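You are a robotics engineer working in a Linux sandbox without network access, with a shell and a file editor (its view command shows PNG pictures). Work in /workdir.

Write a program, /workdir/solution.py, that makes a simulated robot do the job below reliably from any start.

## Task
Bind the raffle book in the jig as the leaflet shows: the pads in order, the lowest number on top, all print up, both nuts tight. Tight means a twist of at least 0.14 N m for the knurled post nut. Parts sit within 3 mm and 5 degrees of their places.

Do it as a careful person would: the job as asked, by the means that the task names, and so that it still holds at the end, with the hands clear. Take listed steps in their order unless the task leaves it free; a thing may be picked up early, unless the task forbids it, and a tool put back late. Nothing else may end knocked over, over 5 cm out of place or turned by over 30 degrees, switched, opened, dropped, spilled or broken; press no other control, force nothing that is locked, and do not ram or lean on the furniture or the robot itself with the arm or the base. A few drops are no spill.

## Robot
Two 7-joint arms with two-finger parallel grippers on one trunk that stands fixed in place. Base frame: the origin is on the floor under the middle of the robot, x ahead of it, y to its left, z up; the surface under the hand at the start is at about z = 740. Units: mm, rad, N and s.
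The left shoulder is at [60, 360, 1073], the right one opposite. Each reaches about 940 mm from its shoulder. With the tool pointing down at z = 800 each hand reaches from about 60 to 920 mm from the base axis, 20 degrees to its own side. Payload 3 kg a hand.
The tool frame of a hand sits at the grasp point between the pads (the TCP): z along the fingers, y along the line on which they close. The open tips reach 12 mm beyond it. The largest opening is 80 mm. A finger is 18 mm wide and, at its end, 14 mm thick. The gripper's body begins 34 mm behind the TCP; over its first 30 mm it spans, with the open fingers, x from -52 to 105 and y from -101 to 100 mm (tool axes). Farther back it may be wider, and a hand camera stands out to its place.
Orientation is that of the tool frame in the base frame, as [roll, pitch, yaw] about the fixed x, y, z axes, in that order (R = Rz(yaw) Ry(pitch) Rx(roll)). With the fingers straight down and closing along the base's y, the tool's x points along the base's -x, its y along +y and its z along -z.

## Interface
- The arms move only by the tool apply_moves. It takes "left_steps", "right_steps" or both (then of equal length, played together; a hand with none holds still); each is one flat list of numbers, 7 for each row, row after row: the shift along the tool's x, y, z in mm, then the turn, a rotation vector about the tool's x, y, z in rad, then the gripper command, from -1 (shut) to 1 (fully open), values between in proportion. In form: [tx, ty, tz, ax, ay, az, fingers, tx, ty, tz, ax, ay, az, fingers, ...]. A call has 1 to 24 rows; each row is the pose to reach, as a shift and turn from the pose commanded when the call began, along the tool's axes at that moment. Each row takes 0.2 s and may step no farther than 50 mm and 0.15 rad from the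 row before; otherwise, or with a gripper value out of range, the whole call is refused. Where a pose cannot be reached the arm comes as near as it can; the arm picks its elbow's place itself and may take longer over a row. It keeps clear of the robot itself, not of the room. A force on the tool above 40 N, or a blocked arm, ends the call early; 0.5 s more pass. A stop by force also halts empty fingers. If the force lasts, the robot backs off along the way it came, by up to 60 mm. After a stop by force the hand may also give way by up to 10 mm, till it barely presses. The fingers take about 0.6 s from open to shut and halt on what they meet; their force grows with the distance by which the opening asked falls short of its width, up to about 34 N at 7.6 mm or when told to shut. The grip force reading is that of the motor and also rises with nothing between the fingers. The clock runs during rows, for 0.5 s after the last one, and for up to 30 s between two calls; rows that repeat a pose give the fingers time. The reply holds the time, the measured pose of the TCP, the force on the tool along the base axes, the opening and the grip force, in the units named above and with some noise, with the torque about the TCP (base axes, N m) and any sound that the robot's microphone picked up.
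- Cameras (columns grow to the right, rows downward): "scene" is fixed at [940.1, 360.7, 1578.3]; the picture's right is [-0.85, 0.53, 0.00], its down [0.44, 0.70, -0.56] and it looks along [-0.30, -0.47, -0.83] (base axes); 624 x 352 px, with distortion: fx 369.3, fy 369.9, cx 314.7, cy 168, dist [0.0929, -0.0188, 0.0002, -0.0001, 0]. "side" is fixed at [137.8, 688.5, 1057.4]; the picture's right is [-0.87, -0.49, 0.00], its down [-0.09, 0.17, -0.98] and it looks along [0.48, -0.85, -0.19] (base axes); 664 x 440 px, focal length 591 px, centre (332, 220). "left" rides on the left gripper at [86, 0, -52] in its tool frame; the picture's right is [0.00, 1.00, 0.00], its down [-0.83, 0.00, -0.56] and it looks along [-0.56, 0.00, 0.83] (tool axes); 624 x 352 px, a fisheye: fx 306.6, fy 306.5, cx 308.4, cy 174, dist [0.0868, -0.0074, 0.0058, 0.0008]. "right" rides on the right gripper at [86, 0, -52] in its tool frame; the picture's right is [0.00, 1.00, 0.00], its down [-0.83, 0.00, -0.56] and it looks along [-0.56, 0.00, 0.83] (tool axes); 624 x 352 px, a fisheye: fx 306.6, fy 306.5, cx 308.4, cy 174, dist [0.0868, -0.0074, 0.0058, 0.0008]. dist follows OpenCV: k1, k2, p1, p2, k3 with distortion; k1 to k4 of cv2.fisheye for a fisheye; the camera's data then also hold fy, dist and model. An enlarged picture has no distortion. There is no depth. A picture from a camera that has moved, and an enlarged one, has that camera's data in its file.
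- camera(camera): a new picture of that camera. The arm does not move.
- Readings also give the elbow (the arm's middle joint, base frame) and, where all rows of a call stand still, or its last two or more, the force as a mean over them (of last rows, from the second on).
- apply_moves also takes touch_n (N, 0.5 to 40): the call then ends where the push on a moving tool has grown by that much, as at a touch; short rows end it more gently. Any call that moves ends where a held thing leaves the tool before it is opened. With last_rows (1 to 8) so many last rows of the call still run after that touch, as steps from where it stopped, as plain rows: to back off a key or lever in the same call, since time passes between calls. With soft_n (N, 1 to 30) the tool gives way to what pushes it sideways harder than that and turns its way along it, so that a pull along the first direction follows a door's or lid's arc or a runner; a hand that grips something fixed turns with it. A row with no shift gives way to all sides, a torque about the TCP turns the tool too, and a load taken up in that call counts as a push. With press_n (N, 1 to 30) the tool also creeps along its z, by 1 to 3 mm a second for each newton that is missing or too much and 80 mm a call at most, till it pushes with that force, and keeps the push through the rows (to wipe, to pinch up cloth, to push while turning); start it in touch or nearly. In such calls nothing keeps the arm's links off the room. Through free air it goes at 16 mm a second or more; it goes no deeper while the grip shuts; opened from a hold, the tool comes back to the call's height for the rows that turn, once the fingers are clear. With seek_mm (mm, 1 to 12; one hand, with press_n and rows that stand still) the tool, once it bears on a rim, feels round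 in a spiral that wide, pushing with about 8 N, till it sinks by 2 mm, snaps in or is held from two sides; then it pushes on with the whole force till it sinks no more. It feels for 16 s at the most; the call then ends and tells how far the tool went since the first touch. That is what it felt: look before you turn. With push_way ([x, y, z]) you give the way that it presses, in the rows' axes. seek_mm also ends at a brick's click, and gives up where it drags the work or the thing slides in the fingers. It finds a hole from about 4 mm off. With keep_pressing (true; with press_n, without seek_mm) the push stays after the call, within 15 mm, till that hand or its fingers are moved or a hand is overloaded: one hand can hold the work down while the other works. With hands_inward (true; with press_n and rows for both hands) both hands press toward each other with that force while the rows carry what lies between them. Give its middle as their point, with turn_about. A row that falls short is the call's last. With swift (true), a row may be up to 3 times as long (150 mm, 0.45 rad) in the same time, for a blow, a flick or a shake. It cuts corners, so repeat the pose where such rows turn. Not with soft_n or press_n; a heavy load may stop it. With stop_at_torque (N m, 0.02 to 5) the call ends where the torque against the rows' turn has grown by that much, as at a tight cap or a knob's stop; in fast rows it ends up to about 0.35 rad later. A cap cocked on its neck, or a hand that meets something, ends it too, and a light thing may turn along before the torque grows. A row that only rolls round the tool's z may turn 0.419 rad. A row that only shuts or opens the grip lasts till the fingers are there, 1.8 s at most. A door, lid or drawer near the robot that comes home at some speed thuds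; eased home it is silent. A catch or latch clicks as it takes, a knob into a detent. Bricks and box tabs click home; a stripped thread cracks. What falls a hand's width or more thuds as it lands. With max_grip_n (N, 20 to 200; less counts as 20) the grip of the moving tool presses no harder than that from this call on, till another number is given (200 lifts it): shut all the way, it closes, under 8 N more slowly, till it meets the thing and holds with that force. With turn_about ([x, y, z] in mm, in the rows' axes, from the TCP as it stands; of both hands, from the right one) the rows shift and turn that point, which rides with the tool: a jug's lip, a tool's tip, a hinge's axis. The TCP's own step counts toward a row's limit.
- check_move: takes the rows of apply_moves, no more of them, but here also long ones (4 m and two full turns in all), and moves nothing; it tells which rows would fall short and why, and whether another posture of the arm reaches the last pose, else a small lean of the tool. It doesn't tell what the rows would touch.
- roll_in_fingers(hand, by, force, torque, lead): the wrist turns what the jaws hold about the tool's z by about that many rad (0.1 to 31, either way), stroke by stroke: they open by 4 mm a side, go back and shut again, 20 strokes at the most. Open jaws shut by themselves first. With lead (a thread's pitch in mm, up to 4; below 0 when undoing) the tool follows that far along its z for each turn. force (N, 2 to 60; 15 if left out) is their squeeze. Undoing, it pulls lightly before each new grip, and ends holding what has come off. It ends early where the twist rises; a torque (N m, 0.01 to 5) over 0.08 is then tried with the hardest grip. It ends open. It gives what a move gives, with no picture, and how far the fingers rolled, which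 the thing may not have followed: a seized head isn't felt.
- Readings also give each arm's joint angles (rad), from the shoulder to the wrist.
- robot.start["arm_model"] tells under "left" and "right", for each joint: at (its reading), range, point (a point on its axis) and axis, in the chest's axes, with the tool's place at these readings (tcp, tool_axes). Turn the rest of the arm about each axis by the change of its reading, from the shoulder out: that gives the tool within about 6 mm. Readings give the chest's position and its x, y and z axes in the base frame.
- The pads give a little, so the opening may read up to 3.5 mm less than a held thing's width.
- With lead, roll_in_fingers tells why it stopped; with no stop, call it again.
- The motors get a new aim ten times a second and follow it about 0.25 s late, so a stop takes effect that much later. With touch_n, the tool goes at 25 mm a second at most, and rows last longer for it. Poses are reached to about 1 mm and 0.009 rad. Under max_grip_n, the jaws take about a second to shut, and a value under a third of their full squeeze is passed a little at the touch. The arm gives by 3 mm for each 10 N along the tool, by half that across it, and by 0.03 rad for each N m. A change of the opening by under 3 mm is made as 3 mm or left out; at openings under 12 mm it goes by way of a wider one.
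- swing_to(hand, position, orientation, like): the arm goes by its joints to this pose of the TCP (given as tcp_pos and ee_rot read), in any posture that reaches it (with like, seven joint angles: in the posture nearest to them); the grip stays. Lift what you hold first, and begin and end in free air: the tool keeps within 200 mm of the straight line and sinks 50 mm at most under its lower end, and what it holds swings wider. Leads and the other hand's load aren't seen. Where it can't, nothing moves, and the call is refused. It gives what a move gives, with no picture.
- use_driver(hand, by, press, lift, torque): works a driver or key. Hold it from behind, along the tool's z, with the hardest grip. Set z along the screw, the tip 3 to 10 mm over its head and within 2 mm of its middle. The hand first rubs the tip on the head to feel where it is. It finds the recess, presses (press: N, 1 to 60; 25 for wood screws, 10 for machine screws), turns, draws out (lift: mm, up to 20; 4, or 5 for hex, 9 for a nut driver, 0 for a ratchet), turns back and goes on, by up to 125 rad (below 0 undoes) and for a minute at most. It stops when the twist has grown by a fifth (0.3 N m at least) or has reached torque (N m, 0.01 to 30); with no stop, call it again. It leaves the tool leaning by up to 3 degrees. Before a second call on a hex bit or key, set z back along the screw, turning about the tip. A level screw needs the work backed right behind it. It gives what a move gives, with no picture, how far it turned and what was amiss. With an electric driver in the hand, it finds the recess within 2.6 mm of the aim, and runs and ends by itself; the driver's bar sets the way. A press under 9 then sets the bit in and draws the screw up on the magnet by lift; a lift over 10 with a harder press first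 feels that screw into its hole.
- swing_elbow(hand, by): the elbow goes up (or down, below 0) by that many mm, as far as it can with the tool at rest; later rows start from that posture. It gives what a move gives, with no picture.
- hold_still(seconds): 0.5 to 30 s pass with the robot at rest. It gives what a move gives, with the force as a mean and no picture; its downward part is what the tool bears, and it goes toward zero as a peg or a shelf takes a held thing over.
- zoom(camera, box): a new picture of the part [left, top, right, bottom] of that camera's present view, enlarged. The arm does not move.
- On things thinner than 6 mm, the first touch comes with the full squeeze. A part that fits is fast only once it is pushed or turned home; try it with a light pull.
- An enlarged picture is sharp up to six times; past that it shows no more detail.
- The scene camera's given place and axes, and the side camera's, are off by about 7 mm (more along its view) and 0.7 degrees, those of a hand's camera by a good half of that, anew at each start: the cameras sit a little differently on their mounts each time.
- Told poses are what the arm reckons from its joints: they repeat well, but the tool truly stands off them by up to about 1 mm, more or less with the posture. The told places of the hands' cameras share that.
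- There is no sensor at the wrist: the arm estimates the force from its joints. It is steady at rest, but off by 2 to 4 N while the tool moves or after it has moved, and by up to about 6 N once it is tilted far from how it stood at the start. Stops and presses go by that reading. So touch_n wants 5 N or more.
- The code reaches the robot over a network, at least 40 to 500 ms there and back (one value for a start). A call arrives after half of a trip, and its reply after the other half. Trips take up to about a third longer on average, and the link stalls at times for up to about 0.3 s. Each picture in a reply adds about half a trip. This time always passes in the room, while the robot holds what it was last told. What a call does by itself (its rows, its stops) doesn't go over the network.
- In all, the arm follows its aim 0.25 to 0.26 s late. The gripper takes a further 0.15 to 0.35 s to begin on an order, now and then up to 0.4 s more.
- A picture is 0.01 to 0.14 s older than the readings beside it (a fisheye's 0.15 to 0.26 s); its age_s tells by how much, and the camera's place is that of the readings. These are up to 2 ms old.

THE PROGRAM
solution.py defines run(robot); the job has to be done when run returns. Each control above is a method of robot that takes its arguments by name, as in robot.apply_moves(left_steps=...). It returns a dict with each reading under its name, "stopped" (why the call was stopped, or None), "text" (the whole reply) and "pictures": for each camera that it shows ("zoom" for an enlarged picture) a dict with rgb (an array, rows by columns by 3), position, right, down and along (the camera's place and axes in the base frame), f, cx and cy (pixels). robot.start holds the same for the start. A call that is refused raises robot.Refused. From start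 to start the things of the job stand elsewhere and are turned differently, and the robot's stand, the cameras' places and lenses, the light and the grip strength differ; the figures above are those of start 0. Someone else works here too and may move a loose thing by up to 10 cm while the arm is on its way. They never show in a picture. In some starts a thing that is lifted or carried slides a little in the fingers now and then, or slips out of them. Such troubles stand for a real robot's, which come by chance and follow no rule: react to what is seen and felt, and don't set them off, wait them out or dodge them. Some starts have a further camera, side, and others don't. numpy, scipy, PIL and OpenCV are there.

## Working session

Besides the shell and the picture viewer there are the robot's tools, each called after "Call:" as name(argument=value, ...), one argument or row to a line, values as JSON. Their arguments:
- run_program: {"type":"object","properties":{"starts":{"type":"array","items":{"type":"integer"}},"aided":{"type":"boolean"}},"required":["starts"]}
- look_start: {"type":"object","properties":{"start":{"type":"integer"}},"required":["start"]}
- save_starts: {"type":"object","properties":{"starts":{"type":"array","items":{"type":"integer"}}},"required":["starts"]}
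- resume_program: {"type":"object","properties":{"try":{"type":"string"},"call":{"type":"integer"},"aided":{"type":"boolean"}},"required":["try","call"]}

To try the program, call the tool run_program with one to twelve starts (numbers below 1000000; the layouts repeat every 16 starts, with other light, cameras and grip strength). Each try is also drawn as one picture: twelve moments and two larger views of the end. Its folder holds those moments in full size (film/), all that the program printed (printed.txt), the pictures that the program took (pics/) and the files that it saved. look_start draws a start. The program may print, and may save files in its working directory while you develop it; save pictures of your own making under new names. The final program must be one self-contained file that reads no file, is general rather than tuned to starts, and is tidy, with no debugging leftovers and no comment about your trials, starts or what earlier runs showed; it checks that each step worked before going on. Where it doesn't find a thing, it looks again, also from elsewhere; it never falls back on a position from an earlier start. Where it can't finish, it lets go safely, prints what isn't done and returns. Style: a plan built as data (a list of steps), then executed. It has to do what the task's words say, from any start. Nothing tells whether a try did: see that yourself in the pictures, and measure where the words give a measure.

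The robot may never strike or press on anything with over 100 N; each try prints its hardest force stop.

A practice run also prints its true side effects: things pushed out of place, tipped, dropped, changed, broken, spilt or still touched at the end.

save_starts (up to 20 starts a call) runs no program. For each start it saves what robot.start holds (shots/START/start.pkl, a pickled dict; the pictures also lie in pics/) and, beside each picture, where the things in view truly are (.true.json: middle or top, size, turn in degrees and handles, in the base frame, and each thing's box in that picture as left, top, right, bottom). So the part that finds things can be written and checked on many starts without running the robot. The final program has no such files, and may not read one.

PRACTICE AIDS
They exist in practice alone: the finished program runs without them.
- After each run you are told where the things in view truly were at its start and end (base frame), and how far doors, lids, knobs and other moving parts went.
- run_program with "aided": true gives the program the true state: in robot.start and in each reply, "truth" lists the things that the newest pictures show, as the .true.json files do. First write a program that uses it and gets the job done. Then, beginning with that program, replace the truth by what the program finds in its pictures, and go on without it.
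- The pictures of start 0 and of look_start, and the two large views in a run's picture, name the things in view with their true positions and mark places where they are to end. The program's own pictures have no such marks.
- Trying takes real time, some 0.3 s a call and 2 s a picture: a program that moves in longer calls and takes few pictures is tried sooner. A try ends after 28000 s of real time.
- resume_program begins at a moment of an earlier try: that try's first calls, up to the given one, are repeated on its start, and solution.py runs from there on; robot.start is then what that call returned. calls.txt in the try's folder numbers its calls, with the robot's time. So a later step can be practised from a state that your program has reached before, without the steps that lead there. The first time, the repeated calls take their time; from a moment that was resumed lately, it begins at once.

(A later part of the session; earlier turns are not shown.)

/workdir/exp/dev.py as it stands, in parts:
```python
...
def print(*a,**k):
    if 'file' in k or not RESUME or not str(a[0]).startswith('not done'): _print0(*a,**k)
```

Call:
run_program(
  starts=[124,125,126,127,128,129,130,131,132,133,134,135],
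)

```text
start 124: the program ran to its end; ended at 961 s after 588 calls; force stops 0; side effects: none; picture: runs/037_start124/film.png
truly, at the start (base frame, mm): back board with posts middle [676.0, 61.0, 785.0], turned -98.0 degrees; orange ticket pad middle [634.0, -243.0, 756.0], turned -83.0 degrees; blue ticket pad middle [600.0, 290.0, 756.0], turned -112.0 degrees; green ticket pad middle [548.0, -252.0, 756.0], turned -83.0 degrees; pink ticket pad middle [518.0, 320.0, 756.0], turned -109.0 degrees; yellow ticket pad middle [721.0, -234.0, 756.0], turned -86.0 degrees; white ticket pad middle [681.0, 259.0, 756.0], turned -109.0 degrees; lettered cover board middle [807.0, -225.0, 754.0], turned -84.0 degrees; clamp strip middle [741.0, 16.0, 754.0], turned -89.0 degrees; knurled post nut middle [789.0, -102.0, 746.0], turned -70.0 degrees; knurled post nut middle [499.0, 137.0, 746.0], turned -79.0 degrees; pad rest middle [558.0, 305.0, 746.0], turned -110.0 degrees; pad rest middle [677.0, -239.0, 746.0], turned -84.0 degrees; strip rest middle [741.0, 16.0, 746.0], turned -89.0 degrees
truly, at the end (base frame, mm): back board with posts middle [605.0, 30.0, 789.0], turned -90.0 degrees; orange ticket pad middle [605.0, 30.0, 760.0], turned -90.0 degrees; blue ticket pad middle [605.0, 31.0, 768.0], turned -90.0 degrees; green ticket pad middle [605.0, 31.0, 775.0], turned -90.0 degrees; pink ticket pad middle [605.0, 30.0, 783.0], turned -90.0 degrees; yellow ticket pad middle [605.0, 31.0, 791.0], turned -90.0 degrees; white ticket pad middle [605.0, 31.0, 799.0], turned -90.0 degrees; lettered cover board middle [605.0, 30.0, 805.0], turned -90.0 degrees; clamp strip middle [622.0, 30.0, 809.0], turned -90.0 degrees; knurled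 post nut middle [623.0, 80.0, 818.0], turned -150.0 degrees; knurled post nut middle [622.0, -20.0, 818.0], turned 89.0 degrees; pad rest middle [558.0, 305.0, 746.0], turned -110.0 degrees; pad rest middle [677.0, -239.0, 746.0], turned -84.0 degrees
thread the clamp strip on the posts: the part slipped out of the fingers

start 125: the program ran to its end; ended at 933 s after 600 calls; force stops 0; side effects: none; picture: runs/037_start125/film.png
truly, at the start (base frame, mm): back board with posts middle [457.0, 145.0, 788.0], turned 121.0 degrees; orange ticket pad middle [628.0, -343.0, 756.0], turned -83.0 degrees; blue ticket pad middle [670.0, 129.0, 756.0], turned -112.0 degrees; green ticket pad middle [541.0, -351.0, 756.0], turned -83.0 degrees; pink ticket pad middle [589.0, 159.0, 756.0], turned -108.0 degrees; yellow ticket pad middle [714.0, -334.0, 756.0], turned -86.0 degrees; white ticket pad middle [752.0, 100.0, 756.0], turned -109.0 degrees; lettered cover board middle [801.0, -326.0, 754.0], turned -84.0 degrees; clamp strip middle [730.0, -144.0, 754.0], turned -108.0 degrees; knurled post nut middle [825.0, -150.0, 746.0], turned -31.0 degrees; knurled post nut middle [743.0, -30.0, 746.0], turned -114.0 degrees; pad rest middle [629.0, 144.0, 746.0], turned -110.0 degrees; strip rest middle [730.0, -144.0, 746.0], turned -108.0 degrees; pad rest middle [670.0, -339.0, 746.0], turned -84.0 degrees
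truly, at the end (base frame, mm): back board with posts middle [605.0, -121.0, 789.0], turned -90.0 degrees; orange ticket pad middle [605.0, -120.0, 760.0], turned -90.0 degrees; blue ticket pad middle [605.0, -121.0, 768.0], turned -90.0 degrees; green ticket pad middle [605.0, -121.0, 775.0], turned -90.0 degrees; pink ticket pad middle [604.0, -121.0, 783.0], turned -91.0 degrees; yellow ticket pad middle [605.0, -121.0, 791.0], turned -90.0 degrees; white ticket pad middle [604.0, -120.0, 799.0], turned -90.0 degrees; lettered cover board middle [605.0, -121.0, 805.0], turned -90.0 degrees; clamp strip middle [622.0, -121.0, 809.0], turned -90.0 degrees; knurled post nut middle [622.0, -171.0, 818.0], turned 33.0 degrees; knurled post nut middle [623.0, -71.0, 818.0], turned 136.0 degrees; pad rest middle [670.0, -339.0, 746.0], turned -84.0 degrees

start 126: the program ran to its end; ended at 1135 s after 686 calls; force stops 0; side effects: none; picture: runs/037_start126/film.png
truly, at the start (base frame, mm): back board with posts middle [473.0, -144.0, 783.0], turned 155.0 degrees; orange ticket pad middle [576.0, -347.0, 756.0], turned -112.0 degrees; blue ticket pad middle [712.0, 161.0, 756.0], turned -101.0 degrees; green ticket pad middle [496.0, -312.0, 756.0], turned -112.0 degrees; pink ticket pad middle [626.0, 174.0, 756.0], turned -97.0 degrees; yellow ticket pad middle [656.0, -381.0, 756.0], turned -115.0 degrees; white ticket pad middle [798.0, 148.0, 756.0], turned -98.0 degrees; lettered cover board middle [735.0, -416.0, 754.0], turned -113.0 degrees; clamp strip middle [722.0, -35.0, 754.0], turned -106.0 degrees; knurled post nut middle [432.0, -35.0, 746.0], turned -76.0 degrees; knurled post nut middle [606.0, -196.0, 746.0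], turned -121.0 degrees; pad rest middle [668.0, 167.0, 746.0], turned -99.0 degrees; pad rest middle [615.0, -364.0, 746.0], turned -113.0 degrees; strip rest middle [722.0, -35.0, 746.0], turned -106.0 degrees
truly, at the end (base frame, mm): back board with posts middle [605.0, -71.0, 789.0], turned -90.0 degrees; orange ticket pad middle [605.0, -71.0, 760.0], turned -91.0 degrees; blue ticket pad middle [605.0, -71.0, 767.0], turned -91.0 degrees; green ticket pad middle [605.0, -71.0, 775.0], turned -91.0 degrees; pink ticket pad middle [605.0, -71.0, 783.0], turned -91.0 degrees; yellow ticket pad middle [604.0, -71.0, 791.0], turned -90.0 degrees; white ticket pad middle [605.0, -70.0, 799.0], turned -91.0 degrees; lettered cover board middle [605.0, -71.0, 805.0], turned -90.0 degrees; clamp strip middle [622.0, -71.0, 810.0], turned -90.0 degrees; knurled post nut middle [623.0, -21.0, 818.0], turned 173.0 degrees; knurled post nut middle [622.0, -121.0, 818.0], turned -26.0 degrees; pad rest middle [615.0, -364.0, 746.0], turned -113.0 degrees
thread the cover on the posts: the part slipped out of the fingers
thread the cover on the posts: the fingers met something beside the cover

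start 127: the program ran to its end; ended at 1151 s after 689 calls; force stops 0; side effects: none; picture: runs/037_start127/film.png
truly, at the start (base frame, mm): back board with posts middle [465.0, -98.0, 777.0], turned -4.0 degrees; orange ticket pad middle [623.0, -408.0, 756.0], turned -108.0 degrees; blue ticket pad middle [662.0, 132.0, 756.0], turned -77.0 degrees; green ticket pad middle [541.0, -379.0, 756.0], turned -109.0 degrees; pink ticket pad middle [578.0, 110.0, 756.0], turned -74.0 degrees; yellow ticket pad middle [705.0, -438.0, 756.0], turned -112.0 degrees; white ticket pad middle [746.0, 154.0, 756.0], turned -74.0 degrees; lettered cover board middle [786.0, -467.0, 754.0], turned -110.0 degrees; clamp strip middle [786.0, -173.0, 754.0], turned -108.0 degrees; knurled post nut middle [835.0, -272.0, 746.0], turned 105.0 degrees; knurled post nut middle [698.0, -149.0, 746.0], turned -73.0 degrees; pad rest middle [619.0, 121.0, 746.0], turned -75.0 degrees; strip rest middle [786.0, -173.0, 746.0], turned -108.0 degrees; pad rest middle [663.0, -423.0, 746.0], turned -110.0 degrees; leaflet middle [974.0, -170.0, 873.0], turned -90.0 degrees
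truly, at the end (base frame, mm): back board with posts middle [605.0, -170.0, 789.0], turned -90.0 degrees; orange ticket pad middle [605.0, -170.0, 760.0], turned -90.0 degrees; blue ticket pad middle [605.0, -169.0, 767.0], turned -90.0 degrees; green ticket pad middle [605.0, -170.0, 775.0], turned -90.0 degrees; pink ticket pad middle [605.0, -170.0, 783.0], turned -90.0 degrees; yellow ticket pad middle [606.0, -170.0, 791.0], turned -90.0 degrees; white ticket pad middle [605.0, -169.0, 799.0], turned -90.0 degrees; lettered cover board middle [605.0, -170.0, 805.0], turned -90.0 degrees; clamp strip middle [622.0, -170.0, 810.0], turned -90.0 degrees; knurled post nut middle [622.0, -220.0, 818.0], turned -17.0 degrees; knurled post nut middle [623.0, -120.0, 818.0], turned 52.0 degrees; pad rest middle [663.0, -423.0, 746.0], turned -110.0 degrees
find the jig: the left arm falls short of its goal
find the jig: the left arm falls short of its goal
find the jig: the left arm falls short of its goal

start 128: the program ran to its end; ended at 951 s after 572 calls; force stops 0; side effects: none; picture: runs/037_start128/film.png
truly, at the start (base frame, mm): back board with posts middle [462.0, -140.0, 777.0], turned 177.0 degrees; orange ticket pad middle [520.0, -386.0, 756.0], turned -78.0 degrees; blue ticket pad middle [719.0, 139.0, 756.0], turned -113.0 degrees; green ticket pad middle [434.0, -402.0, 756.0], turned -78.0 degrees; pink ticket pad middle [638.0, 170.0, 756.0], turned -109.0 degrees; yellow ticket pad middle [605.0, -370.0, 756.0], turned -81.0 degrees; white ticket pad middle [801.0, 108.0, 756.0], turned -110.0 degrees; lettered cover board middle [690.0, -353.0, 754.0], turned -79.0 degrees; clamp strip middle [786.0,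 -100.0, 754.0], turned -88.0 degrees; knurled post nut middle [692.0, -114.0, 746.0], turned 129.0 degrees; knurled post nut middle [717.0, -21.0, 746.0], turned 77.0 degrees; pad rest middle [678.0, 155.0, 746.0], turned -111.0 degrees; pad rest middle [562.0, -378.0, 746.0], turned -79.0 degrees; strip rest middle [786.0, -100.0, 746.0], turned -88.0 degrees
truly, at the end (base frame, mm): back board with posts middle [605.0, -121.0, 789.0], turned -90.0 degrees; orange ticket pad middle [605.0, -121.0, 760.0], turned -91.0 degrees; blue ticket pad middle [605.0, -120.0, 768.0], turned -90.0 degrees; green ticket pad middle [605.0, -120.0, 775.0], turned -90.0 degrees; pink ticket pad middle [605.0, -120.0, 783.0], turned -90.0 degrees; yellow ticket pad middle [605.0, -121.0, 791.0], turned -90.0 degrees; white ticket pad middle [605.0, -120.0, 799.0], turned -90.0 degrees; lettered cover board middle [605.0, -120.0, 805.0], turned -90.0 degrees; clamp strip middle [622.0, -121.0, 809.0], turned -90.0 degrees; knurled post nut middle [623.0, -71.0, 818.0], turned -77.0 degrees; knurled post nut middle [622.0, -171.0, 818.0], turned -122.0 degrees; pad rest middle [562.0, -378.0, 746.0], turned -79.0 degrees

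start 129: the program ran to its end; ended at 912 s after 573 calls; force stops 0; side effects: none; picture: runs/037_start129/film.png
truly, at the start (base frame, mm): back board with posts middle [456.0, 78.0, 785.0], turned 33.0 degrees; orange ticket pad middle [600.0, -406.0, 756.0], turned -81.0 degrees; blue ticket pad middle [695.0, 154.0, 756.0], turned -93.0 degrees; green ticket pad middle [514.0, -417.0, 756.0], turned -82.0 degrees; pink ticket pad middle [608.0, 156.0, 756.0], turned -90.0 degrees; yellow ticket pad middle [687.0, -395.0, 756.0], turned -85.0 degrees; white ticket pad middle [782.0, 152.0, 756.0], turned -90.0 degrees; lettered cover board middle [773.0, -385.0, 754.0], turned -83.0 degrees; clamp strip middle [743.0, -149.0, 754.0], turned -80.0 degrees; knurled post nut middle [730.0, -45.0, 746.0], turned -29.0 degrees; knurled post nut middle [488.0, -126.0, 746.0], turned -44.0 degrees; pad rest middle [651.0, 155.0, 746.0], turned -91.0 degrees; pad rest middle [643.0, -401.0, 746.0], turned -83.0 degrees; strip rest middle [743.0, -149.0, 746.0], turned -80.0 degrees
truly, at the end (base frame, mm): back board with posts middle [605.0, -121.0, 789.0], turned -90.0 degrees; orange ticket pad middle [605.0, -121.0, 760.0], turned -91.0 degrees; blue ticket pad middle [605.0, -120.0, 767.0], turned -90.0 degrees; green ticket pad middle [605.0, -121.0, 775.0], turned -90.0 degrees; pink ticket pad middle [605.0, -120.0, 783.0], turned -90.0 degrees; yellow ticket pad middle [605.0, -121.0, 791.0], turned -90.0 degrees; white ticket pad middle [605.0, -121.0, 799.0], turned -90.0 degrees; lettered cover board middle [605.0, -121.0, 805.0], turned -90.0 degrees; clamp strip middle [622.0, -121.0, 810.0], turned -90.0 degrees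; knurled post nut middle [622.0, -171.0, 818.0], turned 170.0 degrees; knurled post nut middle [623.0, -71.0, 818.0], turned -90.0 degrees; pad rest middle [643.0, -401.0, 746.0], turned -83.0 degrees

start 130: the program ran to its end; ended at 1085 s after 702 calls; force stops 0; side effects: none; picture: runs/037_start130/film.png
truly, at the start (base frame, mm): back board with posts middle [377.0, 231.0, 784.0], turned 156.0 degrees; orange ticket pad middle [535.0, -372.0, 756.0], turned -81.0 degrees; blue ticket pad middle [602.0, 147.0, 756.0], turned -92.0 degrees; green ticket pad middle [449.0, -383.0, 756.0], turned -82.0 degrees; pink ticket pad middle [515.0, 146.0, 756.0], turned -88.0 degrees; yellow ticket pad middle [621.0, -361.0, 756.0], turned -85.0 degrees; white ticket pad middle [689.0, 147.0, 756.0], turned -89.0 degrees; lettered cover board middle [708.0, -350.0, 754.0], turned -83.0 degrees; clamp strip middle [773.0, -111.0, 754.0], turned -103.0 degrees; knurled post nut middle [706.0, 16.0, 746.0], turned 12.0 degrees; knurled post nut middle [502.0, -146.0, 746.0], turned 20.0 degrees; pad rest middle [558.0, 147.0, 746.0], turned -90.0 degrees; pad rest middle [578.0, -366.0, 746.0], turned -83.0 degrees; strip rest middle [773.0, -111.0, 746.0], turned -103.0 degrees
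truly, at the end (base frame, mm): back board with posts middle [605.0, -120.0, 789.0], turned -90.0 degrees; orange ticket pad middle [605.0, -120.0, 760.0], turned -90.0 degrees; blue ticket pad middle [605.0, -120.0, 768.0], turned -90.0 degrees; green ticket pad middle [605.0, -120.0, 775.0], turned -90.0 degrees; pink ticket pad middle [604.0, -120.0, 783.0], turned -90.0 degrees; yellow ticket pad middle [604.0, -120.0, 791.0], turned -90.0 degrees; white ticket pad middle [605.0, -121.0, 799.0], turned -90.0 degrees; lettered cover board middle [604.0, -120.0, 805.0], turned -90.0 degrees; clamp strip middle [622.0, -121.0, 809.0], turned -90.0 degrees; knurled post nut middle [622.0, -170.0, 818.0], turned 176.0 degrees; knurled post nut middle [623.0, -71.0, 818.0], turned -67.0 degrees; pad rest middle [578.0, -366.0, 746.0], turned -83.0 degrees; pad rest middle [558.0, 147.0, 746.0], turned -90.0 degrees

start 131: the program ran to its end; ended at 1193 s after 598 calls; force stops 0; side effects: none; picture: runs/037_start131/film.png
truly, at the start (base frame, mm): back board with posts middle [402.0, 122.0, 783.0], turned 53.0 degrees; orange ticket pad middle [621.0, -371.0, 756.0], turned -83.0 degrees; blue ticket pad middle [666.0, 170.0, 756.0], turned -84.0 degrees; green ticket pad middle [535.0, -379.0, 756.0], turned -84.0 degrees; pink ticket pad middle [580.0, 158.0, 756.0], turned -80.0 degrees; yellow ticket pad middle [708.0, -364.0, 756.0], turned -87.0 degrees; white ticket pad middle [752.0, 183.0, 756.0], turned -81.0 degrees; lettered cover board middle [795.0, -356.0, 754.0], turned -85.0 degrees; clamp strip middle [727.0, -26.0, 754.0], turned -100.0 degrees; knurled post nut middle [819.0, -174.0, 746.0], turned 123.0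 degrees; knurled post nut middle [512.0, -37.0, 746.0], turned -11.0 degrees; pad rest middle [622.0, 164.0, 746.0], turned -82.0 degrees; pad rest middle [664.0, -368.0, 746.0], turned -85.0 degrees; strip rest middle [727.0, -26.0, 746.0], turned -100.0 degrees
truly, at the end (base frame, mm): back board with posts middle [605.0, -121.0, 789.0], turned -90.0 degrees; orange ticket pad middle [604.0, -121.0, 760.0], turned -90.0 degrees; blue ticket pad middle [604.0, -121.0, 767.0], turned -90.0 degrees; green ticket pad middle [605.0, -121.0, 775.0], turned -90.0 degrees; pink ticket pad middle [605.0, -121.0, 783.0], turned -90.0 degrees; yellow ticket pad middle [605.0, -121.0, 791.0], turned -90.0 degrees; white ticket pad middle [606.0, -120.0, 799.0], turned -90.0 degrees; lettered cover board middle [605.0, -121.0, 805.0], turned -90.0 degrees; clamp strip middle [622.0, -121.0, 809.0], turned -91.0 degrees; knurled post nut middle [623.0, -71.0, 818.0], turned 41.0 degrees; knurled post nut middle [622.0, -171.0, 818.0], turned 71.0 degrees; pad rest middle [664.0, -368.0, 746.0], turned -85.0 degrees; pad rest middle [622.0, 164.0, 746.0], turned -82.0 degrees
put a nut on the left post: the part slipped out of the fingers

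start 132: the program ran to its end; ended at 1050 s after 638 calls; force stops 0; side effects: none; picture: runs/037_start132/film.png
truly, at the start (base frame, mm): back board with posts middle [567.0, -17.0, 782.0], turned -114.0 degrees; orange ticket pad middle [581.0, -365.0, 756.0], turned -70.0 degrees; blue ticket pad middle [776.0, 140.0, 756.0], turned -97.0 degrees; green ticket pad middle [498.0, -392.0, 756.0], turned -71.0 degrees; pink ticket pad middle [689.0, 148.0, 756.0], turned -94.0 degrees; yellow ticket pad middle [663.0, -337.0, 756.0], turned -74.0 degrees; white ticket pad middle [862.0, 133.0, 756.0], turned -94.0 degrees; lettered cover board middle [746.0, -310.0, 754.0], turned -72.0 degrees; clamp strip middle [797.0, -105.0, 754.0], turned -100.0 degrees; knurled post nut middle [865.0, -52.0, 746.0], turned -105.0 degrees; knurled post nut middle [751.0, 6.0, 746.0], turned -24.0 degrees; pad rest middle [622.0, -351.0, 746.0], turned -72.0 degrees; strip rest middle [797.0, -105.0, 746.0], turned -100.0 degrees; pad rest middle [732.0, 144.0, 746.0], turned -95.0 degrees
truly, at the end (base frame, mm): back board with posts middle [655.0, -120.0, 789.0], turned -90.0 degrees; orange ticket pad middle [655.0, -120.0, 760.0], turned -90.0 degrees; blue ticket pad middle [655.0, -120.0, 767.0], turned -90.0 degrees; green ticket pad middle [655.0, -120.0, 775.0], turned -90.0 degrees; pink ticket pad middle [655.0, -120.0, 783.0], turned -90.0 degrees; yellow ticket pad middle [655.0, -120.0, 791.0], turned -90.0 degrees; white ticket pad middle [655.0, -121.0, 799.0], turned -90.0 degrees; lettered cover board middle [654.0, -121.0, 805.0], turned -90.0 degrees; clamp strip middle [672.0, -121.0, 809.0], turned -91.0 degrees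; knurled post nut middle [673.0, -70.0, 818.0], turned 46.0 degrees; knurled post nut middle [672.0, -170.0, 818.0], turned 46.0 degrees; pad rest middle [622.0, -351.0, 746.0], turned -72.0 degrees
put a nut on the right post: the nut no longer lies where it was seen

start 133: the program ran to its end; ended at 1081 s after 594 calls; force stops 0; side effects: none; picture: runs/037_start133/film.png
truly, at the start (base frame, mm): back board with posts middle [537.0, 13.0, 789.0], turned 143.0 degrees; orange ticket pad middle [546.0, -288.0, 756.0], turned -85.0 degrees; blue ticket pad middle [655.0, 205.0, 756.0], turned -94.0 degrees; green ticket pad middle [459.0, -294.0, 756.0], turned -86.0 degrees; pink ticket pad middle [568.0, 208.0, 756.0], turned -90.0 degrees; yellow ticket pad middle [633.0, -283.0, 756.0], turned -89.0 degrees; white ticket pad middle [742.0, 203.0, 756.0], turned -91.0 degrees; lettered cover board middle [720.0, -278.0, 754.0], turned -87.0 degrees; clamp strip middle [755.0, -92.0, 754.0], turned -56.0 degrees; knurled post nut middle [657.0, 100.0, 746.0], turned 67.0 degrees; pad rest middle [589.0, -286.0, 746.0], turned -87.0 degrees; strip rest middle [755.0, -92.0, 746.0], turned -56.0 degrees; pad rest middle [611.0, 207.0, 746.0], turned -92.0 degrees; leaflet middle [974.0, -20.0, 873.0], turned -90.0 degrees
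truly, at the end (base frame, mm): back board with posts middle [605.0, -20.0, 789.0], turned -90.0 degrees; orange ticket pad middle [604.0, -20.0, 760.0], turned -90.0 degrees; blue ticket pad middle [605.0, -20.0, 767.0], turned -90.0 degrees; green ticket pad middle [605.0, -20.0, 775.0], turned -90.0 degrees; pink ticket pad middle [605.0, -20.0, 783.0], turned -90.0 degrees; yellow ticket pad middle [605.0, -20.0, 791.0], turned -90.0 degrees; white ticket pad middle [605.0, -20.0, 799.0], turned -90.0 degrees; lettered cover board middle [605.0, -20.0, 805.0], turned -90.0 degrees; clamp strip middle [622.0, -20.0, 810.0], turned -90.0 degrees; knurled post nut middle [623.0, 30.0, 818.0], turned -40.0 degrees; knurled post nut middle [622.0, -70.0, 818.0], turned -39.0 degrees; pad rest middle [589.0, -286.0, 746.0], turned -87.0 degrees; pad rest middle [611.0, 207.0, 746.0], turned -92.0 degrees

start 134: the program ran to its end; ended at 1126 s after 618 calls; force stops 0; side effects: none; picture: runs/037_start134/film.png
truly, at the start (base frame, mm): back board with posts middle [545.0, -47.0, 784.0], turned -39.0 degrees; orange ticket pad middle [674.0, -405.0, 756.0], turned -73.0 degrees; blue ticket pad middle [773.0, 97.0, 756.0], turned -95.0 degrees; green ticket pad middle [590.0, -428.0, 756.0], turned -73.0 degrees; pink ticket pad middle [686.0, 101.0, 756.0], turned -91.0 degrees; yellow ticket pad middle [758.0, -382.0, 756.0], turned -76.0 degrees; white ticket pad middle [860.0, 93.0, 756.0], turned -92.0 degrees; lettered cover board middle [842.0, -359.0, 754.0], turned -74.0 degrees; clamp strip middle [834.0, -157.0, 754.0], turned -87.0 degrees; knurled post nut middle [572.0, -269.0, 746.0], turned -3.0 degrees; knurled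 post nut middle [688.0, -13.0, 746.0], turned -68.0 degrees; pad rest middle [729.0, 99.0, 746.0], turned -93.0 degrees; pad rest middle [715.0, -394.0, 746.0], turned -74.0 degrees; strip rest middle [834.0, -157.0, 746.0], turned -87.0 degrees
truly, at the end (base frame, mm): back board with posts middle [655.0, -171.0, 789.0], turned -90.0 degrees; orange ticket pad middle [655.0, -171.0, 760.0], turned -90.0 degrees; blue ticket pad middle [655.0, -170.0, 767.0], turned -91.0 degrees; green ticket pad middle [656.0, -171.0, 775.0], turned -91.0 degrees; pink ticket pad middle [654.0, -171.0, 783.0], turned -90.0 degrees; yellow ticket pad middle [655.0, -171.0, 791.0], turned -90.0 degrees; white ticket pad middle [654.0, -171.0, 799.0], turned -90.0 degrees; lettered cover board middle [655.0, -170.0, 805.0], turned -90.0 degrees; clamp strip middle [672.0, -171.0, 810.0], turned -90.0 degrees; knurled post nut middle [672.0, -221.0, 818.0], turned 50.0 degrees; knurled post nut middle [673.0, -121.0, 818.0], turned -162.0 degrees; pad rest middle [715.0, -394.0, 746.0], turned -74.0 degrees
put a nut on the left post: the part slipped out of the fingers

start 135: the program ran to its end; ended at 1004 s after 595 calls; force stops 0; side effects: none; picture: runs/037_start135/film.png
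truly, at the start (base frame, mm): back board with posts middle [472.0, -93.0, 777.0], turned -94.0 degrees; orange ticket pad middle [547.0, -331.0, 756.0], turned -89.0 degrees; blue ticket pad middle [693.0, 140.0, 756.0], turned -84.0 degrees; green ticket pad middle [460.0, -330.0, 756.0], turned -90.0 degrees; pink ticket pad middle [607.0, 128.0, 756.0], turned -80.0 degrees; yellow ticket pad middle [634.0, -333.0, 756.0], turned -93.0 degrees; white ticket pad middle [779.0, 152.0, 756.0], turned -81.0 degrees; lettered cover board middle [721.0, -334.0, 754.0], turned -91.0 degrees; clamp strip middle [763.0, -129.0, 754.0], turned -80.0 degrees; knurled post nut middle [707.0, -207.0, 746.0], turned 25.0 degrees; knurled post nut middle [482.0, -211.0, 746.0], turned 176.0 degrees; pad rest middle [590.0, -332.0, 746.0], turned -91.0 degrees; pad rest middle [649.0, 134.0, 746.0], turned -82.0 degrees; strip rest middle [763.0, -129.0, 746.0], turned -80.0 degrees; leaflet middle [974.0, -120.0, 873.0], turned -90.0 degrees
truly, at the end (base frame, mm): back board with posts middle [605.0, -120.0, 789.0], turned -90.0 degrees; orange ticket pad middle [605.0, -121.0, 760.0], turned -90.0 degrees; blue ticket pad middle [605.0, -120.0, 768.0], turned -90.0 degrees; green ticket pad middle [605.0, -120.0, 775.0], turned -90.0 degrees; pink ticket pad middle [605.0, -121.0, 783.0], turned -91.0 degrees; yellow ticket pad middle [604.0, -120.0, 791.0], turned -90.0 degrees; white ticket pad middle [605.0, -121.0, 799.0], turned -90.0 degrees; lettered cover board middle [605.0, -120.0, 805.0], turned -90.0 degrees; clamp strip middle [623.0, -121.0, 809.0], turned -91.0 degrees; knurled post nut middle [622.0, -171.0, 818.0], turned -171.0 degrees; knurled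 post nut middle [623.0, -71.0, 818.0], turned 57.0 degrees; pad rest middle [590.0, -332.0, 746.0], turned -91.0 degrees
thread the pink pad on the posts: the part slipped out of the fingers
put a nut on the right post: the nut no longer lies where it was seen
```

```bash
cd /workdir && grep -n '' runs/037_start127/log.txt | sed -n 1,130p | cut -c1-260
```

```text
1:[  0 t   0.0] ==== STEP 0 find the jig leaflet 980.0 table 740.0
2:[  1 t   2.4]  . appl r 9  [480.0, -479.6, 1019.7] F [1.5, -0.7, 0.2] w 79.9 
3:[  2 t   5.2]  . appl l 11  [639.2, 156.3, 1077.9] F [1.2, -2.3, -1.9] w 79.9 
4:[  4 t   8.3]  . appl l 11  [480.9, 480.7, 1020.6] F [1.3, 0.2, -0.8] w 79.9 
5:[  5 t  11.3]  . appl r 11  [639.5, -155.0, 1078.2] F [1.5, 0.0, -2.8] w 79.9 
6:[  6 t  11.3] calibrate right 
7:[  7 t  13.4]    . appl r 2  [645.9, -154.5, 1040.8] F [0.3, 1.4, 0.2] w 79.9 
8:[  9 t  15.8]    . appl r 8  [554.9, -186.4, 907.4] F [0.8, 0.1, 0.4] w 79.9 
9:[ 11 t  18.4]    . appl r 9  [605.4, -94.1, 898.9] F [0.3, -0.8, -1.3] w 79.9 
10:[ 13 t  21.6]    . appl r 12  [652.2, -226.9, 898.4] F [0.3, 1.4, -1.3] w 79.9 
11:[ 15 t  26.1]    . appl r 18  [597.5, -147.3, 914.9] F [1.1, -0.1, 0.7] w 79.9 
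12:[ 17 t  31.4]    . appl r 22  [592.5, -122.6, 908.7] F [0.7, -2.5, -0.7] w 79.9 
13:[ 18 t  34.2]    . appl r 11  [590.4, -111.4, 905.5] F [0.0, -3.5, -0.8] w 79.9 
14:[ 20 t  39.0]    . appl r 20  [643.8, -160.8, 911.8] F [0.5, -1.4, -0.6] w 79.9 
15:[ 22 t  42.4]    . appl r 13  [615.1, -192.1, 870.8] F [1.5, -0.8, -0.6] w 79.9 
16:[ 23 t  43.4]    . appl r 2  [615.2, -192.5, 865.6] F [-0.4, -0.8, -0.6] w 79.9 
17:[ 24 t  43.4]   fit#1 v10 wood [ 605.25 -170.54  752.43] yaw -89.57 n [-0.    0.01] {'outline': 0.97, 'screws': 0.86}
18:[ 24 t  43.4]   fit#2 v10 wood [ 605.25 -170.54  752.42] yaw -89.58 n [-0.    0.02] {'outline': 0.97, 'screws': 0.86}
19:[ 24 t  43.4] => calibrate True [ 605.25 -170.54  752.42] yaw -89.58 n [-0.    0.02] seat [-0.59 -0.85 -4.03] [ 2.61 -2.57  2.57] cpu 1.1
20:[ 24 t  43.4] calibrate left 
21:[ 25 t  45.4]    . appl r 2  [615.1, -192.4, 870.8] F [2.5, -1.1, -0.4] w 79.9 
22:[ 26 t  49.0]    . appl r 15  [479.6, -480.2, 1020.6] F [1.4, -1.3, 0.1] w 79.9 
23:[ 27 t  53.0]    . appl l 17  [563.9, -126.5, 1037.7] F [0.4, -1.1, -1.6] w 79.9 
24:[ 29 t  54.9]    . appl l 5  [567.4, -130.5, 908.4] F [-0.5, -2.5, -0.3] w 79.9 
25:[ 31 t  57.1]    . appl l 7  [636.5, -98.2, 898.4] F [1.3, -0.9, 0.8] w 79.9 
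26:[ 33 t  60.3]    . appl l 12  [537.3, -199.9, 898.8] F [0.0, 0.2, -1.5] w 79.9 
27:[ 35 t  64.9]    . appl l 19  [589.1, -183.3, 915.3] F [0.5, -1.8, 0.6] w 79.9 
28:[ 37 t  70.1]    . appl l 22  [575.3, -203.9, 908.9] F [-0.1, -0.6, -0.2] w 79.9 
29:[ 38 t  72.9]    . appl l 11  [568.3, -212.7, 905.6] F [-0.5, -0.1, 1.5] w 79.9 
30:[ 39 t  73.9]    . appl l 2  [568.3, -212.7, 905.6] F [-0.5, -0.1, 1.6] w 79.9 
31:[ 40 t  75.0]    . appl l 2  [568.3, -212.7, 905.6] F [-0.4, 0.0, 1.5] w 79.9 
32:[ 40 t  75.0]   TROUBLE the left arm falls short of its goal
33:[ 40 t  75.0] let_go find the jig
34:[ 41 t  80.0]  . appl l 22  [628.3, 99.0, 1052.9] F [1.1, -1.8, -1.6] w 79.9 
35:[ 42 t  81.6]  . appl l 5  [639.9, 156.5, 1078.6] F [2.1, -1.2, -1.5] w 79.9 
36:[ 44 t  84.7]  . appl l 11  [479.3, 480.3, 1019.9] F [0.2, -1.0, -0.3] w 79.9 
37:[ 45 t  87.7]  . appl r 11  [639.3, -155.9, 1078.8] F [0.3, 1.3, -0.6] w 79.9 
38:[ 46 t  87.7] calibrate right 
39:[ 47 t  89.8]    . appl r 2  [645.9, -156.3, 1040.5] F [1.6, 0.2, -1.0] w 79.9 
40:[ 49 t  92.2]    . appl r 8  [554.6, -188.2, 907.2] F [1.4, 0.3, -0.3] w 79.9 
41:[ 51 t  94.8]    . appl r 9  [605.8, -95.5, 898.5] F [-0.5, -2.1, -0.3] w 79.9 
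42:[ 53 t  98.0]    . appl r 12  [652.2, -229.0, 898.1] F [0.8, 0.6, -0.8] w 79.9 
43:[ 55 t 102.4]    . appl r 18  [596.7, -149.2, 914.8] F [1.1, -0.6, -0.4] w 79.9 
44:[ 57 t 107.6]    . appl r 22  [592.6, -124.9, 908.3] F [0.8, -0.2, -0.6] w 79.9 
45:[ 58 t 110.4]    . appl r 11  [590.6, -113.4, 905.2] F [-0.5, -2.4, -0.2] w 79.9 
46:[ 60 t 115.2]    . appl r 20  [643.9, -162.3, 911.9] F [0.5, -1.5, 0.0] w 79.9 
47:[ 62 t 118.6]    . appl r 13  [615.0, -194.0, 871.1] F [0.9, -0.6, 0.3] w 79.9 
48:[ 63 t 119.6]    . appl r 2  [615.1, -194.3, 865.6] F [1.0, -0.5, 0.0] w 79.9 
49:[ 64 t 119.6]   fit#3 v25 wood [ 605.39 -170.48  752.95] yaw -89.59 n [-0.02  0.02] {'outline': 0.96, 'screws': 0.87}
50:[ 64 t 119.6]   fit#4 v25 wood [ 605.39 -170.48  752.95] yaw -89.59 n [-0.03  0.03] {'outline': 0.96, 'screws': 0.86}
51:[ 64 t 119.6] => calibrate True [ 605.39 -170.48  752.95] yaw -89.59 n [-0.03  0.03] seat [-0.96 -1.11 -4.67] [ 1.05 -1.88  3.25] cpu 1.2
52:[ 64 t 119.6] calibrate left 
53:[ 65 t 121.7]    . appl r 2  [615.0, -194.3, 870.7] F [0.4, -1.1, -1.0] w 79.9 
54:[ 66 t 125.3]    . appl r 15  [480.4, -480.7, 1019.7] F [0.6, -0.1, 0.1] w 79.9 
55:[ 67 t 129.5]    . appl l 17  [563.3, -128.7, 1036.7] F [1.0, -0.7, -0.7] w 79.9 
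56:[ 69 t 131.3]    . appl l 5  [567.0, -132.2, 907.5] F [1.4, -1.6, 0.6] w 79.9 
57:[ 71 t 133.5]    . appl l 7  [635.9, -100.6, 897.0] F [2.0, -2.1, 0.7] w 79.9 
58:[ 73 t 136.9]    . appl l 13  [537.2, -202.0, 898.3] F [-1.1, -0.6, 0.4] w 79.9 
59:[ 75 t 141.5]    . appl l 19  [589.6, -184.4, 914.7] F [0.3, -2.7, 0.0] w 79.9 
60:[ 77 t 146.7]    . appl l 22  [575.3, -204.9, 908.6] F [0.1, 0.4, -0.3] w 79.9 
61:[ 78 t 149.3]    . appl l 11  [568.5, -214.2, 905.3] F [-0.6, 0.1, 0.6] w 79.9 left hand out of reach, approached as far as the arm can: row 10 (row 10: the arm would meet the other arm; short by 1.0 mm and 0.087 rad)
62:[ 79 t 150.2]    . appl l 2  [568.7, -214.0, 905.3] F [-0.5, 0.1, 0.6] w 79.9 left hand out of reach, approached as far as the arm can: row 1 (row 1: the arm would meet the other arm; short by 1.0 mm and 0.087 rad)
63:[ 80 t 151.1]    . appl l 2  [568.6, -214.0, 905.3] F [-0.5, 0.1, 0.5] w 79.9 left hand out of reach, approached as far as the arm can: row 1 (row 1: the arm would meet the other arm; short by 1.0 mm and 0.087 rad)
64:[ 80 t 151.1]   TROUBLE the left arm falls short of its goal
65:[ 80 t 151.1] let_go find the jig
66:[ 81 t 156.1]  . appl l 22  [630.0, 98.1, 1053.0] F [0.7, -2.3, -0.4] w 79.9 
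67:[ 82 t 157.7]  . appl l 5  [639.9, 156.1, 1078.5] F [2.2, -2.8, -1.4] w 79.9 
68:[ 84 t 160.9]  . appl l 11  [479.4, 480.6, 1021.2] F [2.0, -2.5, -1.0] w 79.9 
69:[ 85 t 163.9]  . appl r 11  [639.7, -155.8, 1078.8] F [1.4, 0.8, -1.4] w 79.9 
70:[ 86 t 163.9] calibrate right 
71:[ 87 t 166.0]    . appl r 2  [646.0, -156.3, 1040.5] F [1.6, 0.2, -0.5] w 79.9 
72:[ 89 t 168.4]    . appl r 8  [555.1, -188.4, 907.3] F [1.1, -2.2, 1.3] w 79.9 
73:[ 91 t 171.0]    . appl r 9  [605.8, -95.2, 898.6] F [-0.1, -0.8, -1.3] w 79.9 
74:[ 93 t 174.2]    . appl r 12  [652.2, -228.9, 898.6] F [0.4, 0.7, -0.3] w 79.9 
75:[ 95 t 178.6]    . appl r 18  [597.1, -149.7, 914.3] F [0.4, -1.2, -0.1] w 79.9 
76:[ 97 t 183.8]    . appl r 22  [592.8, -125.1, 908.0] F [0.6, -1.5, -0.6] w 79.9 
77:[ 98 t 186.6]    . appl r 11  [591.0, -113.6, 905.4] F [1.5, -2.4, 0.3] w 79.9 
78:[100 t 191.4]    . appl r 20  [643.8, -162.8, 911.5] F [0.2, -0.3, 0.2] w 79.9 
79:[102 t 194.8]    . appl r 13  [615.1, -194.1, 871.0] F [1.6, -0.6, -0.4] w 79.9 
80:[103 t 195.8]    . appl r 2  [615.5, -193.9, 865.6] F [1.1, -0.5, 0.4] w 79.9 
81:[104 t 195.8]   fit#5 v40 wood [ 605.21 -170.6   752.24] yaw -89.55 n [-0.01  0.03] {'outline': 1.0, 'screws': 0.9}
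82:[104 t 195.8]   fit#6 v40 wood [ 605.21 -170.59  752.23] yaw -89.55 n [-0.01  0.04] {'outline': 1.0, 'screws': 0.91}
83:[104 t 195.8] => calibrate True [ 605.21 -170.59  752.23] yaw -89.55 n [-0.01  0.04] seat [-0.66 -1.27 -3.89] [ 1.71 -3.12  2.13] cpu 1.0
84:[104 t 195.8] calibrate left 
85:[105 t 197.7]    . appl r 2  [615.2, -193.9, 871.2] F [1.1, -0.8, -0.1] w 79.9 
86:[106 t 201.3]    . appl r 15  [479.8, -480.1, 1020.0] F [0.4, -1.1, 1.0] w 79.9 
87:[107 t 205.3]    . appl l 17  [564.0, -129.2, 1037.1] F [1.0, -1.3, -1.4] w 79.9 
88:[109 t 207.2]    . appl l 5  [566.5, -132.3, 908.0] F [1.3, -2.4, 0.6] w 79.9 
89:[111 t 209.4]    . appl l 7  [635.5, -100.0, 897.6] F [2.6, -2.9, 0.7] w 79.9 
90:[113 t 212.9]    . appl l 13  [537.3, -201.0, 898.0] F [0.0, -1.0, -1.3] w 79.9 
91:[115 t 217.5]    . appl l 19  [589.5, -184.2, 914.5] F [0.7, -0.6, -0.3] w 79.9 
92:[117 t 222.8]    . appl l 22  [574.7, -204.9, 908.4] F [0.4, 0.3, 0.7] w 79.9 
93:[118 t 225.4]    . appl l 11  [569.0, -213.5, 906.0] F [-1.0, 0.4, -0.4] w 79.9 left hand out of reach, approached as far as the arm can: row 10 (row 10: the arm would meet the other arm; short by 1.0 mm and 0.087 rad)
94:[119 t 226.2]    . appl l 2  [569.0, -213.5, 906.1] F [-0.9, 0.2, -0.5] w 79.9 left hand out of reach, approached as far as the arm can: row 1 (row 1: the arm would meet the other arm; short by 1.0 mm and 0.087 rad)
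95:[120 t 227.0]    . appl l 2  [569.0, -213.5, 906.1] F [-1.0, 0.2, -0.4] w 79.9 left hand out of reach, approached as far as the arm can: row 1 (row 1: the arm would meet the other arm; short by 2.0 mm and 0.087 rad)
96:[120 t 227.0]   TROUBLE the left arm falls short of its goal
97:[120 t 227.0] let_go find the jig
98:[121 t 232.0]  . appl l 22  [628.9, 99.0, 1051.1] F [0.7, -3.0, -2.1] w 79.9 
99:[122 t 233.7]  . appl l 5  [640.4, 156.6, 1079.2] F [1.1, -2.9, -0.9] w 79.9 
100:[124 t 236.8]  . appl l 11  [480.1, 479.5, 1021.1] F [1.1, -0.9, -0.3] w 79.9 
101:[125 t 239.6]  . appl r 11  [639.4, -156.1, 1078.6] F [1.6, 0.1, -1.2] w 79.9 
102:[126 t 239.6] calibrate right 
103:[127 t 241.8]    . appl r 2  [645.7, -158.3, 1041.3] F [0.5, 0.2, -0.5] w 79.9 
104:[129 t 244.2]    . appl r 8  [555.2, -189.7, 906.8] F [0.2, -0.4, 0.7] w 79.9 
105:[131 t 246.8]    . appl r 9  [606.3, -97.4, 898.2] F [0.3, -0.6, -0.4] w 79.9 
106:[133 t 249.9]    . appl r 12  [652.3, -230.5, 898.2] F [0.9, 1.8, -1.4] w 79.9 
107:[135 t 254.3]    . appl r 18  [597.9, -151.7, 915.1] F [1.5, -1.3, 0.1] w 79.9 
108:[137 t 259.6]    . appl r 22  [592.4, -126.7, 908.1] F [0.3, -1.8, -0.4] w 79.9 
109:[138 t 262.4]    . appl r 11  [591.1, -115.1, 904.8] F [-0.3, -3.3, 0.6] w 79.9 
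110:[140 t 267.2]    . appl r 20  [643.7, -164.5, 912.0] F [1.4, -2.0, -0.3] w 79.9 
111:[142 t 270.6]    . appl r 13  [615.2, -196.3, 871.0] F [1.0, -2.1, -1.4] w 79.9 
112:[143 t 271.6]    . appl r 2  [615.3, -195.8, 865.6] F [0.8, -1.0, 1.2] w 79.9 
113:[144 t 271.6]   fit#7 v55 wood [ 605.2  -170.6   752.93] yaw -89.28 n [-0.01  0.01] {'outline': 0.88, 'screws': 0.79}
114:[144 t 271.6]   fit#8 v55 wood [ 605.2  -170.58  752.93] yaw -89.27 n [-0.03  0.02] {'outline': 0.88, 'screws': 0.79}
115:[144 t 271.6] => calibrate True [ 605.2  -170.58  752.93] yaw -89.27 n [-0.03  0.02] seat [-0.91  0.43 -4.7 ] [ 6.23 -1.72 -2.19] cpu 1.1
116:[144 t 271.6] calibrate left 
117:[145 t 273.6]    . appl r 2  [615.5, -196.4, 870.8] F [0.9, -0.8, -0.7] w 79.9 
118:[146 t 277.2]    . appl r 15  [480.0, -479.6, 1020.3] F [-1.1, -0.6, 0.8] w 79.9 
119:[147 t 281.2]    . appl l 17  [563.3, -131.1, 1038.2] F [1.4, -0.9, -0.8] w 79.9 
120:[149 t 283.3]    . appl l 5  [567.7, -133.9, 907.8] F [0.2, -0.5, 0.6] w 79.9 
121:[151 t 285.5]    . appl l 7  [635.3, -102.5, 897.5] F [3.0, -2.2, -0.4] w 79.9 
122:[153 t 288.9]    . appl l 13  [536.8, -203.8, 897.7] F [-1.0, -1.9, 0.9] w 79.9 
123:[155 t 293.5]    . appl l 19  [589.2, -186.9, 914.7] F [0.7, -0.5, 1.8] w 79.9 
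124:[157 t 298.7]    . appl l 22  [571.1, -203.2, 908.0] F [-0.5, -1.7, 0.9] w 79.9 
125:[158 t 301.5]    . appl l 11  [563.1, -211.6, 906.0] F [-1.7, -0.6, 0.5] w 79.9 
126:[160 t 306.5]    . appl l 20  [637.1, -194.0, 911.6] F [1.3, -1.4, 1.0] w 79.9 
127:[162 t 309.9]    . appl l 13  [625.1, -154.2, 871.2] F [1.3, -2.6, 0.0] w 79.9 
128:[163 t 310.9]    . appl l 2  [624.9, -154.1, 865.9] F [0.3, -1.8, -1.0] w 79.9 
129:[164 t 310.9]   fit#9 v63 wood [ 606.07 -170.28  752.47] yaw -90.03 n [-0.02  0.02] {'outline': 0.96, 'screws': 0.9}
130:[164 t 310.9]   fit#10 v63 wood [ 606.07 -170.28  752.47] yaw -90.03 n [-0.04  0.03] {'outline': 0.96, 'screws': 0.9}
```

```bash
cd /workdir && grep -c 'out of reach' runs/0[23]*/log.txt | grep -v ':0'; grep -h 'out of reach' runs/0[23]*/log.txt | cut -c1-330 | head -20; python - <<'EOF'
import pickle,glob,numpy as np
P=[]
for f in glob.glob('shots/*/start.pkl'):
    s=pickle.load(open(f,'rb'))
    if 'side' in s['pictures']: P.append(s['pictures']['side']['position'])
P=np.array(P); print(len(P),P.min(0),P.max(0))
P=np.array([pickle.load(open(f,'rb'))['pictures']['scene']['position'] for f in glob.glob('shots/*/start.pkl')]); print(P.min(0),P.max(0))
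EOF
```

```text
runs/026_start15/log.txt:1
runs/037_start127/log.txt:6
[ 30 t 968.3]      . appl l 12 {'touch_n': 12.0} [885.6, 36.3, 789.2] F [-3.1, -2.8, 2.1] w 0.0 left hand out of reach, approached as far as the arm can: row 4 (row 4: the arm is stretched; short by 5.0 mm and 0.0 rad) T [0.2, -0.3, 0.19]
[ 78 t 149.3]    . appl l 11  [568.5, -214.2, 905.3] F [-0.6, 0.1, 0.6] w 79.9 left hand out of reach, approached as far as the arm can: row 10 (row 10: the arm would meet the other arm; short by 1.0 mm and 0.087 rad)
[ 79 t 150.2]    . appl l 2  [568.7, -214.0, 905.3] F [-0.5, 0.1, 0.6] w 79.9 left hand out of reach, approached as far as the arm can: row 1 (row 1: the arm would meet the other arm; short by 1.0 mm and 0.087 rad)
[ 80 t 151.1]    . appl l 2  [568.6, -214.0, 905.3] F [-0.5, 0.1, 0.5] w 79.9 left hand out of reach, approached as far as the arm can: row 1 (row 1: the arm would meet the other arm; short by 1.0 mm and 0.087 rad)
[118 t 225.4]    . appl l 11  [569.0, -213.5, 906.0] F [-1.0, 0.4, -0.4] w 79.9 left hand out of reach, approached as far as the arm can: row 10 (row 10: the arm would meet the other arm; short by 1.0 mm and 0.087 rad)
[119 t 226.2]    . appl l 2  [569.0, -213.5, 906.1] F [-0.9, 0.2, -0.5] w 79.9 left hand out of reach, approached as far as the arm can: row 1 (row 1: the arm would meet the other arm; short by 1.0 mm and 0.087 rad)
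[120 t 227.0]    . appl l 2  [569.0, -213.5, 906.1] F [-1.0, 0.2, -0.4] w 79.9 left hand out of reach, approached as far as the arm can: row 1 (row 1: the arm would meet the other arm; short by 2.0 mm and 0.087 rad)
76 [-155.9 -931.2 1045.4] [1041.5 1166.5 1414.4]
[  74.  -596.3 1572.2] [1055.   463.5 2180.7]
```

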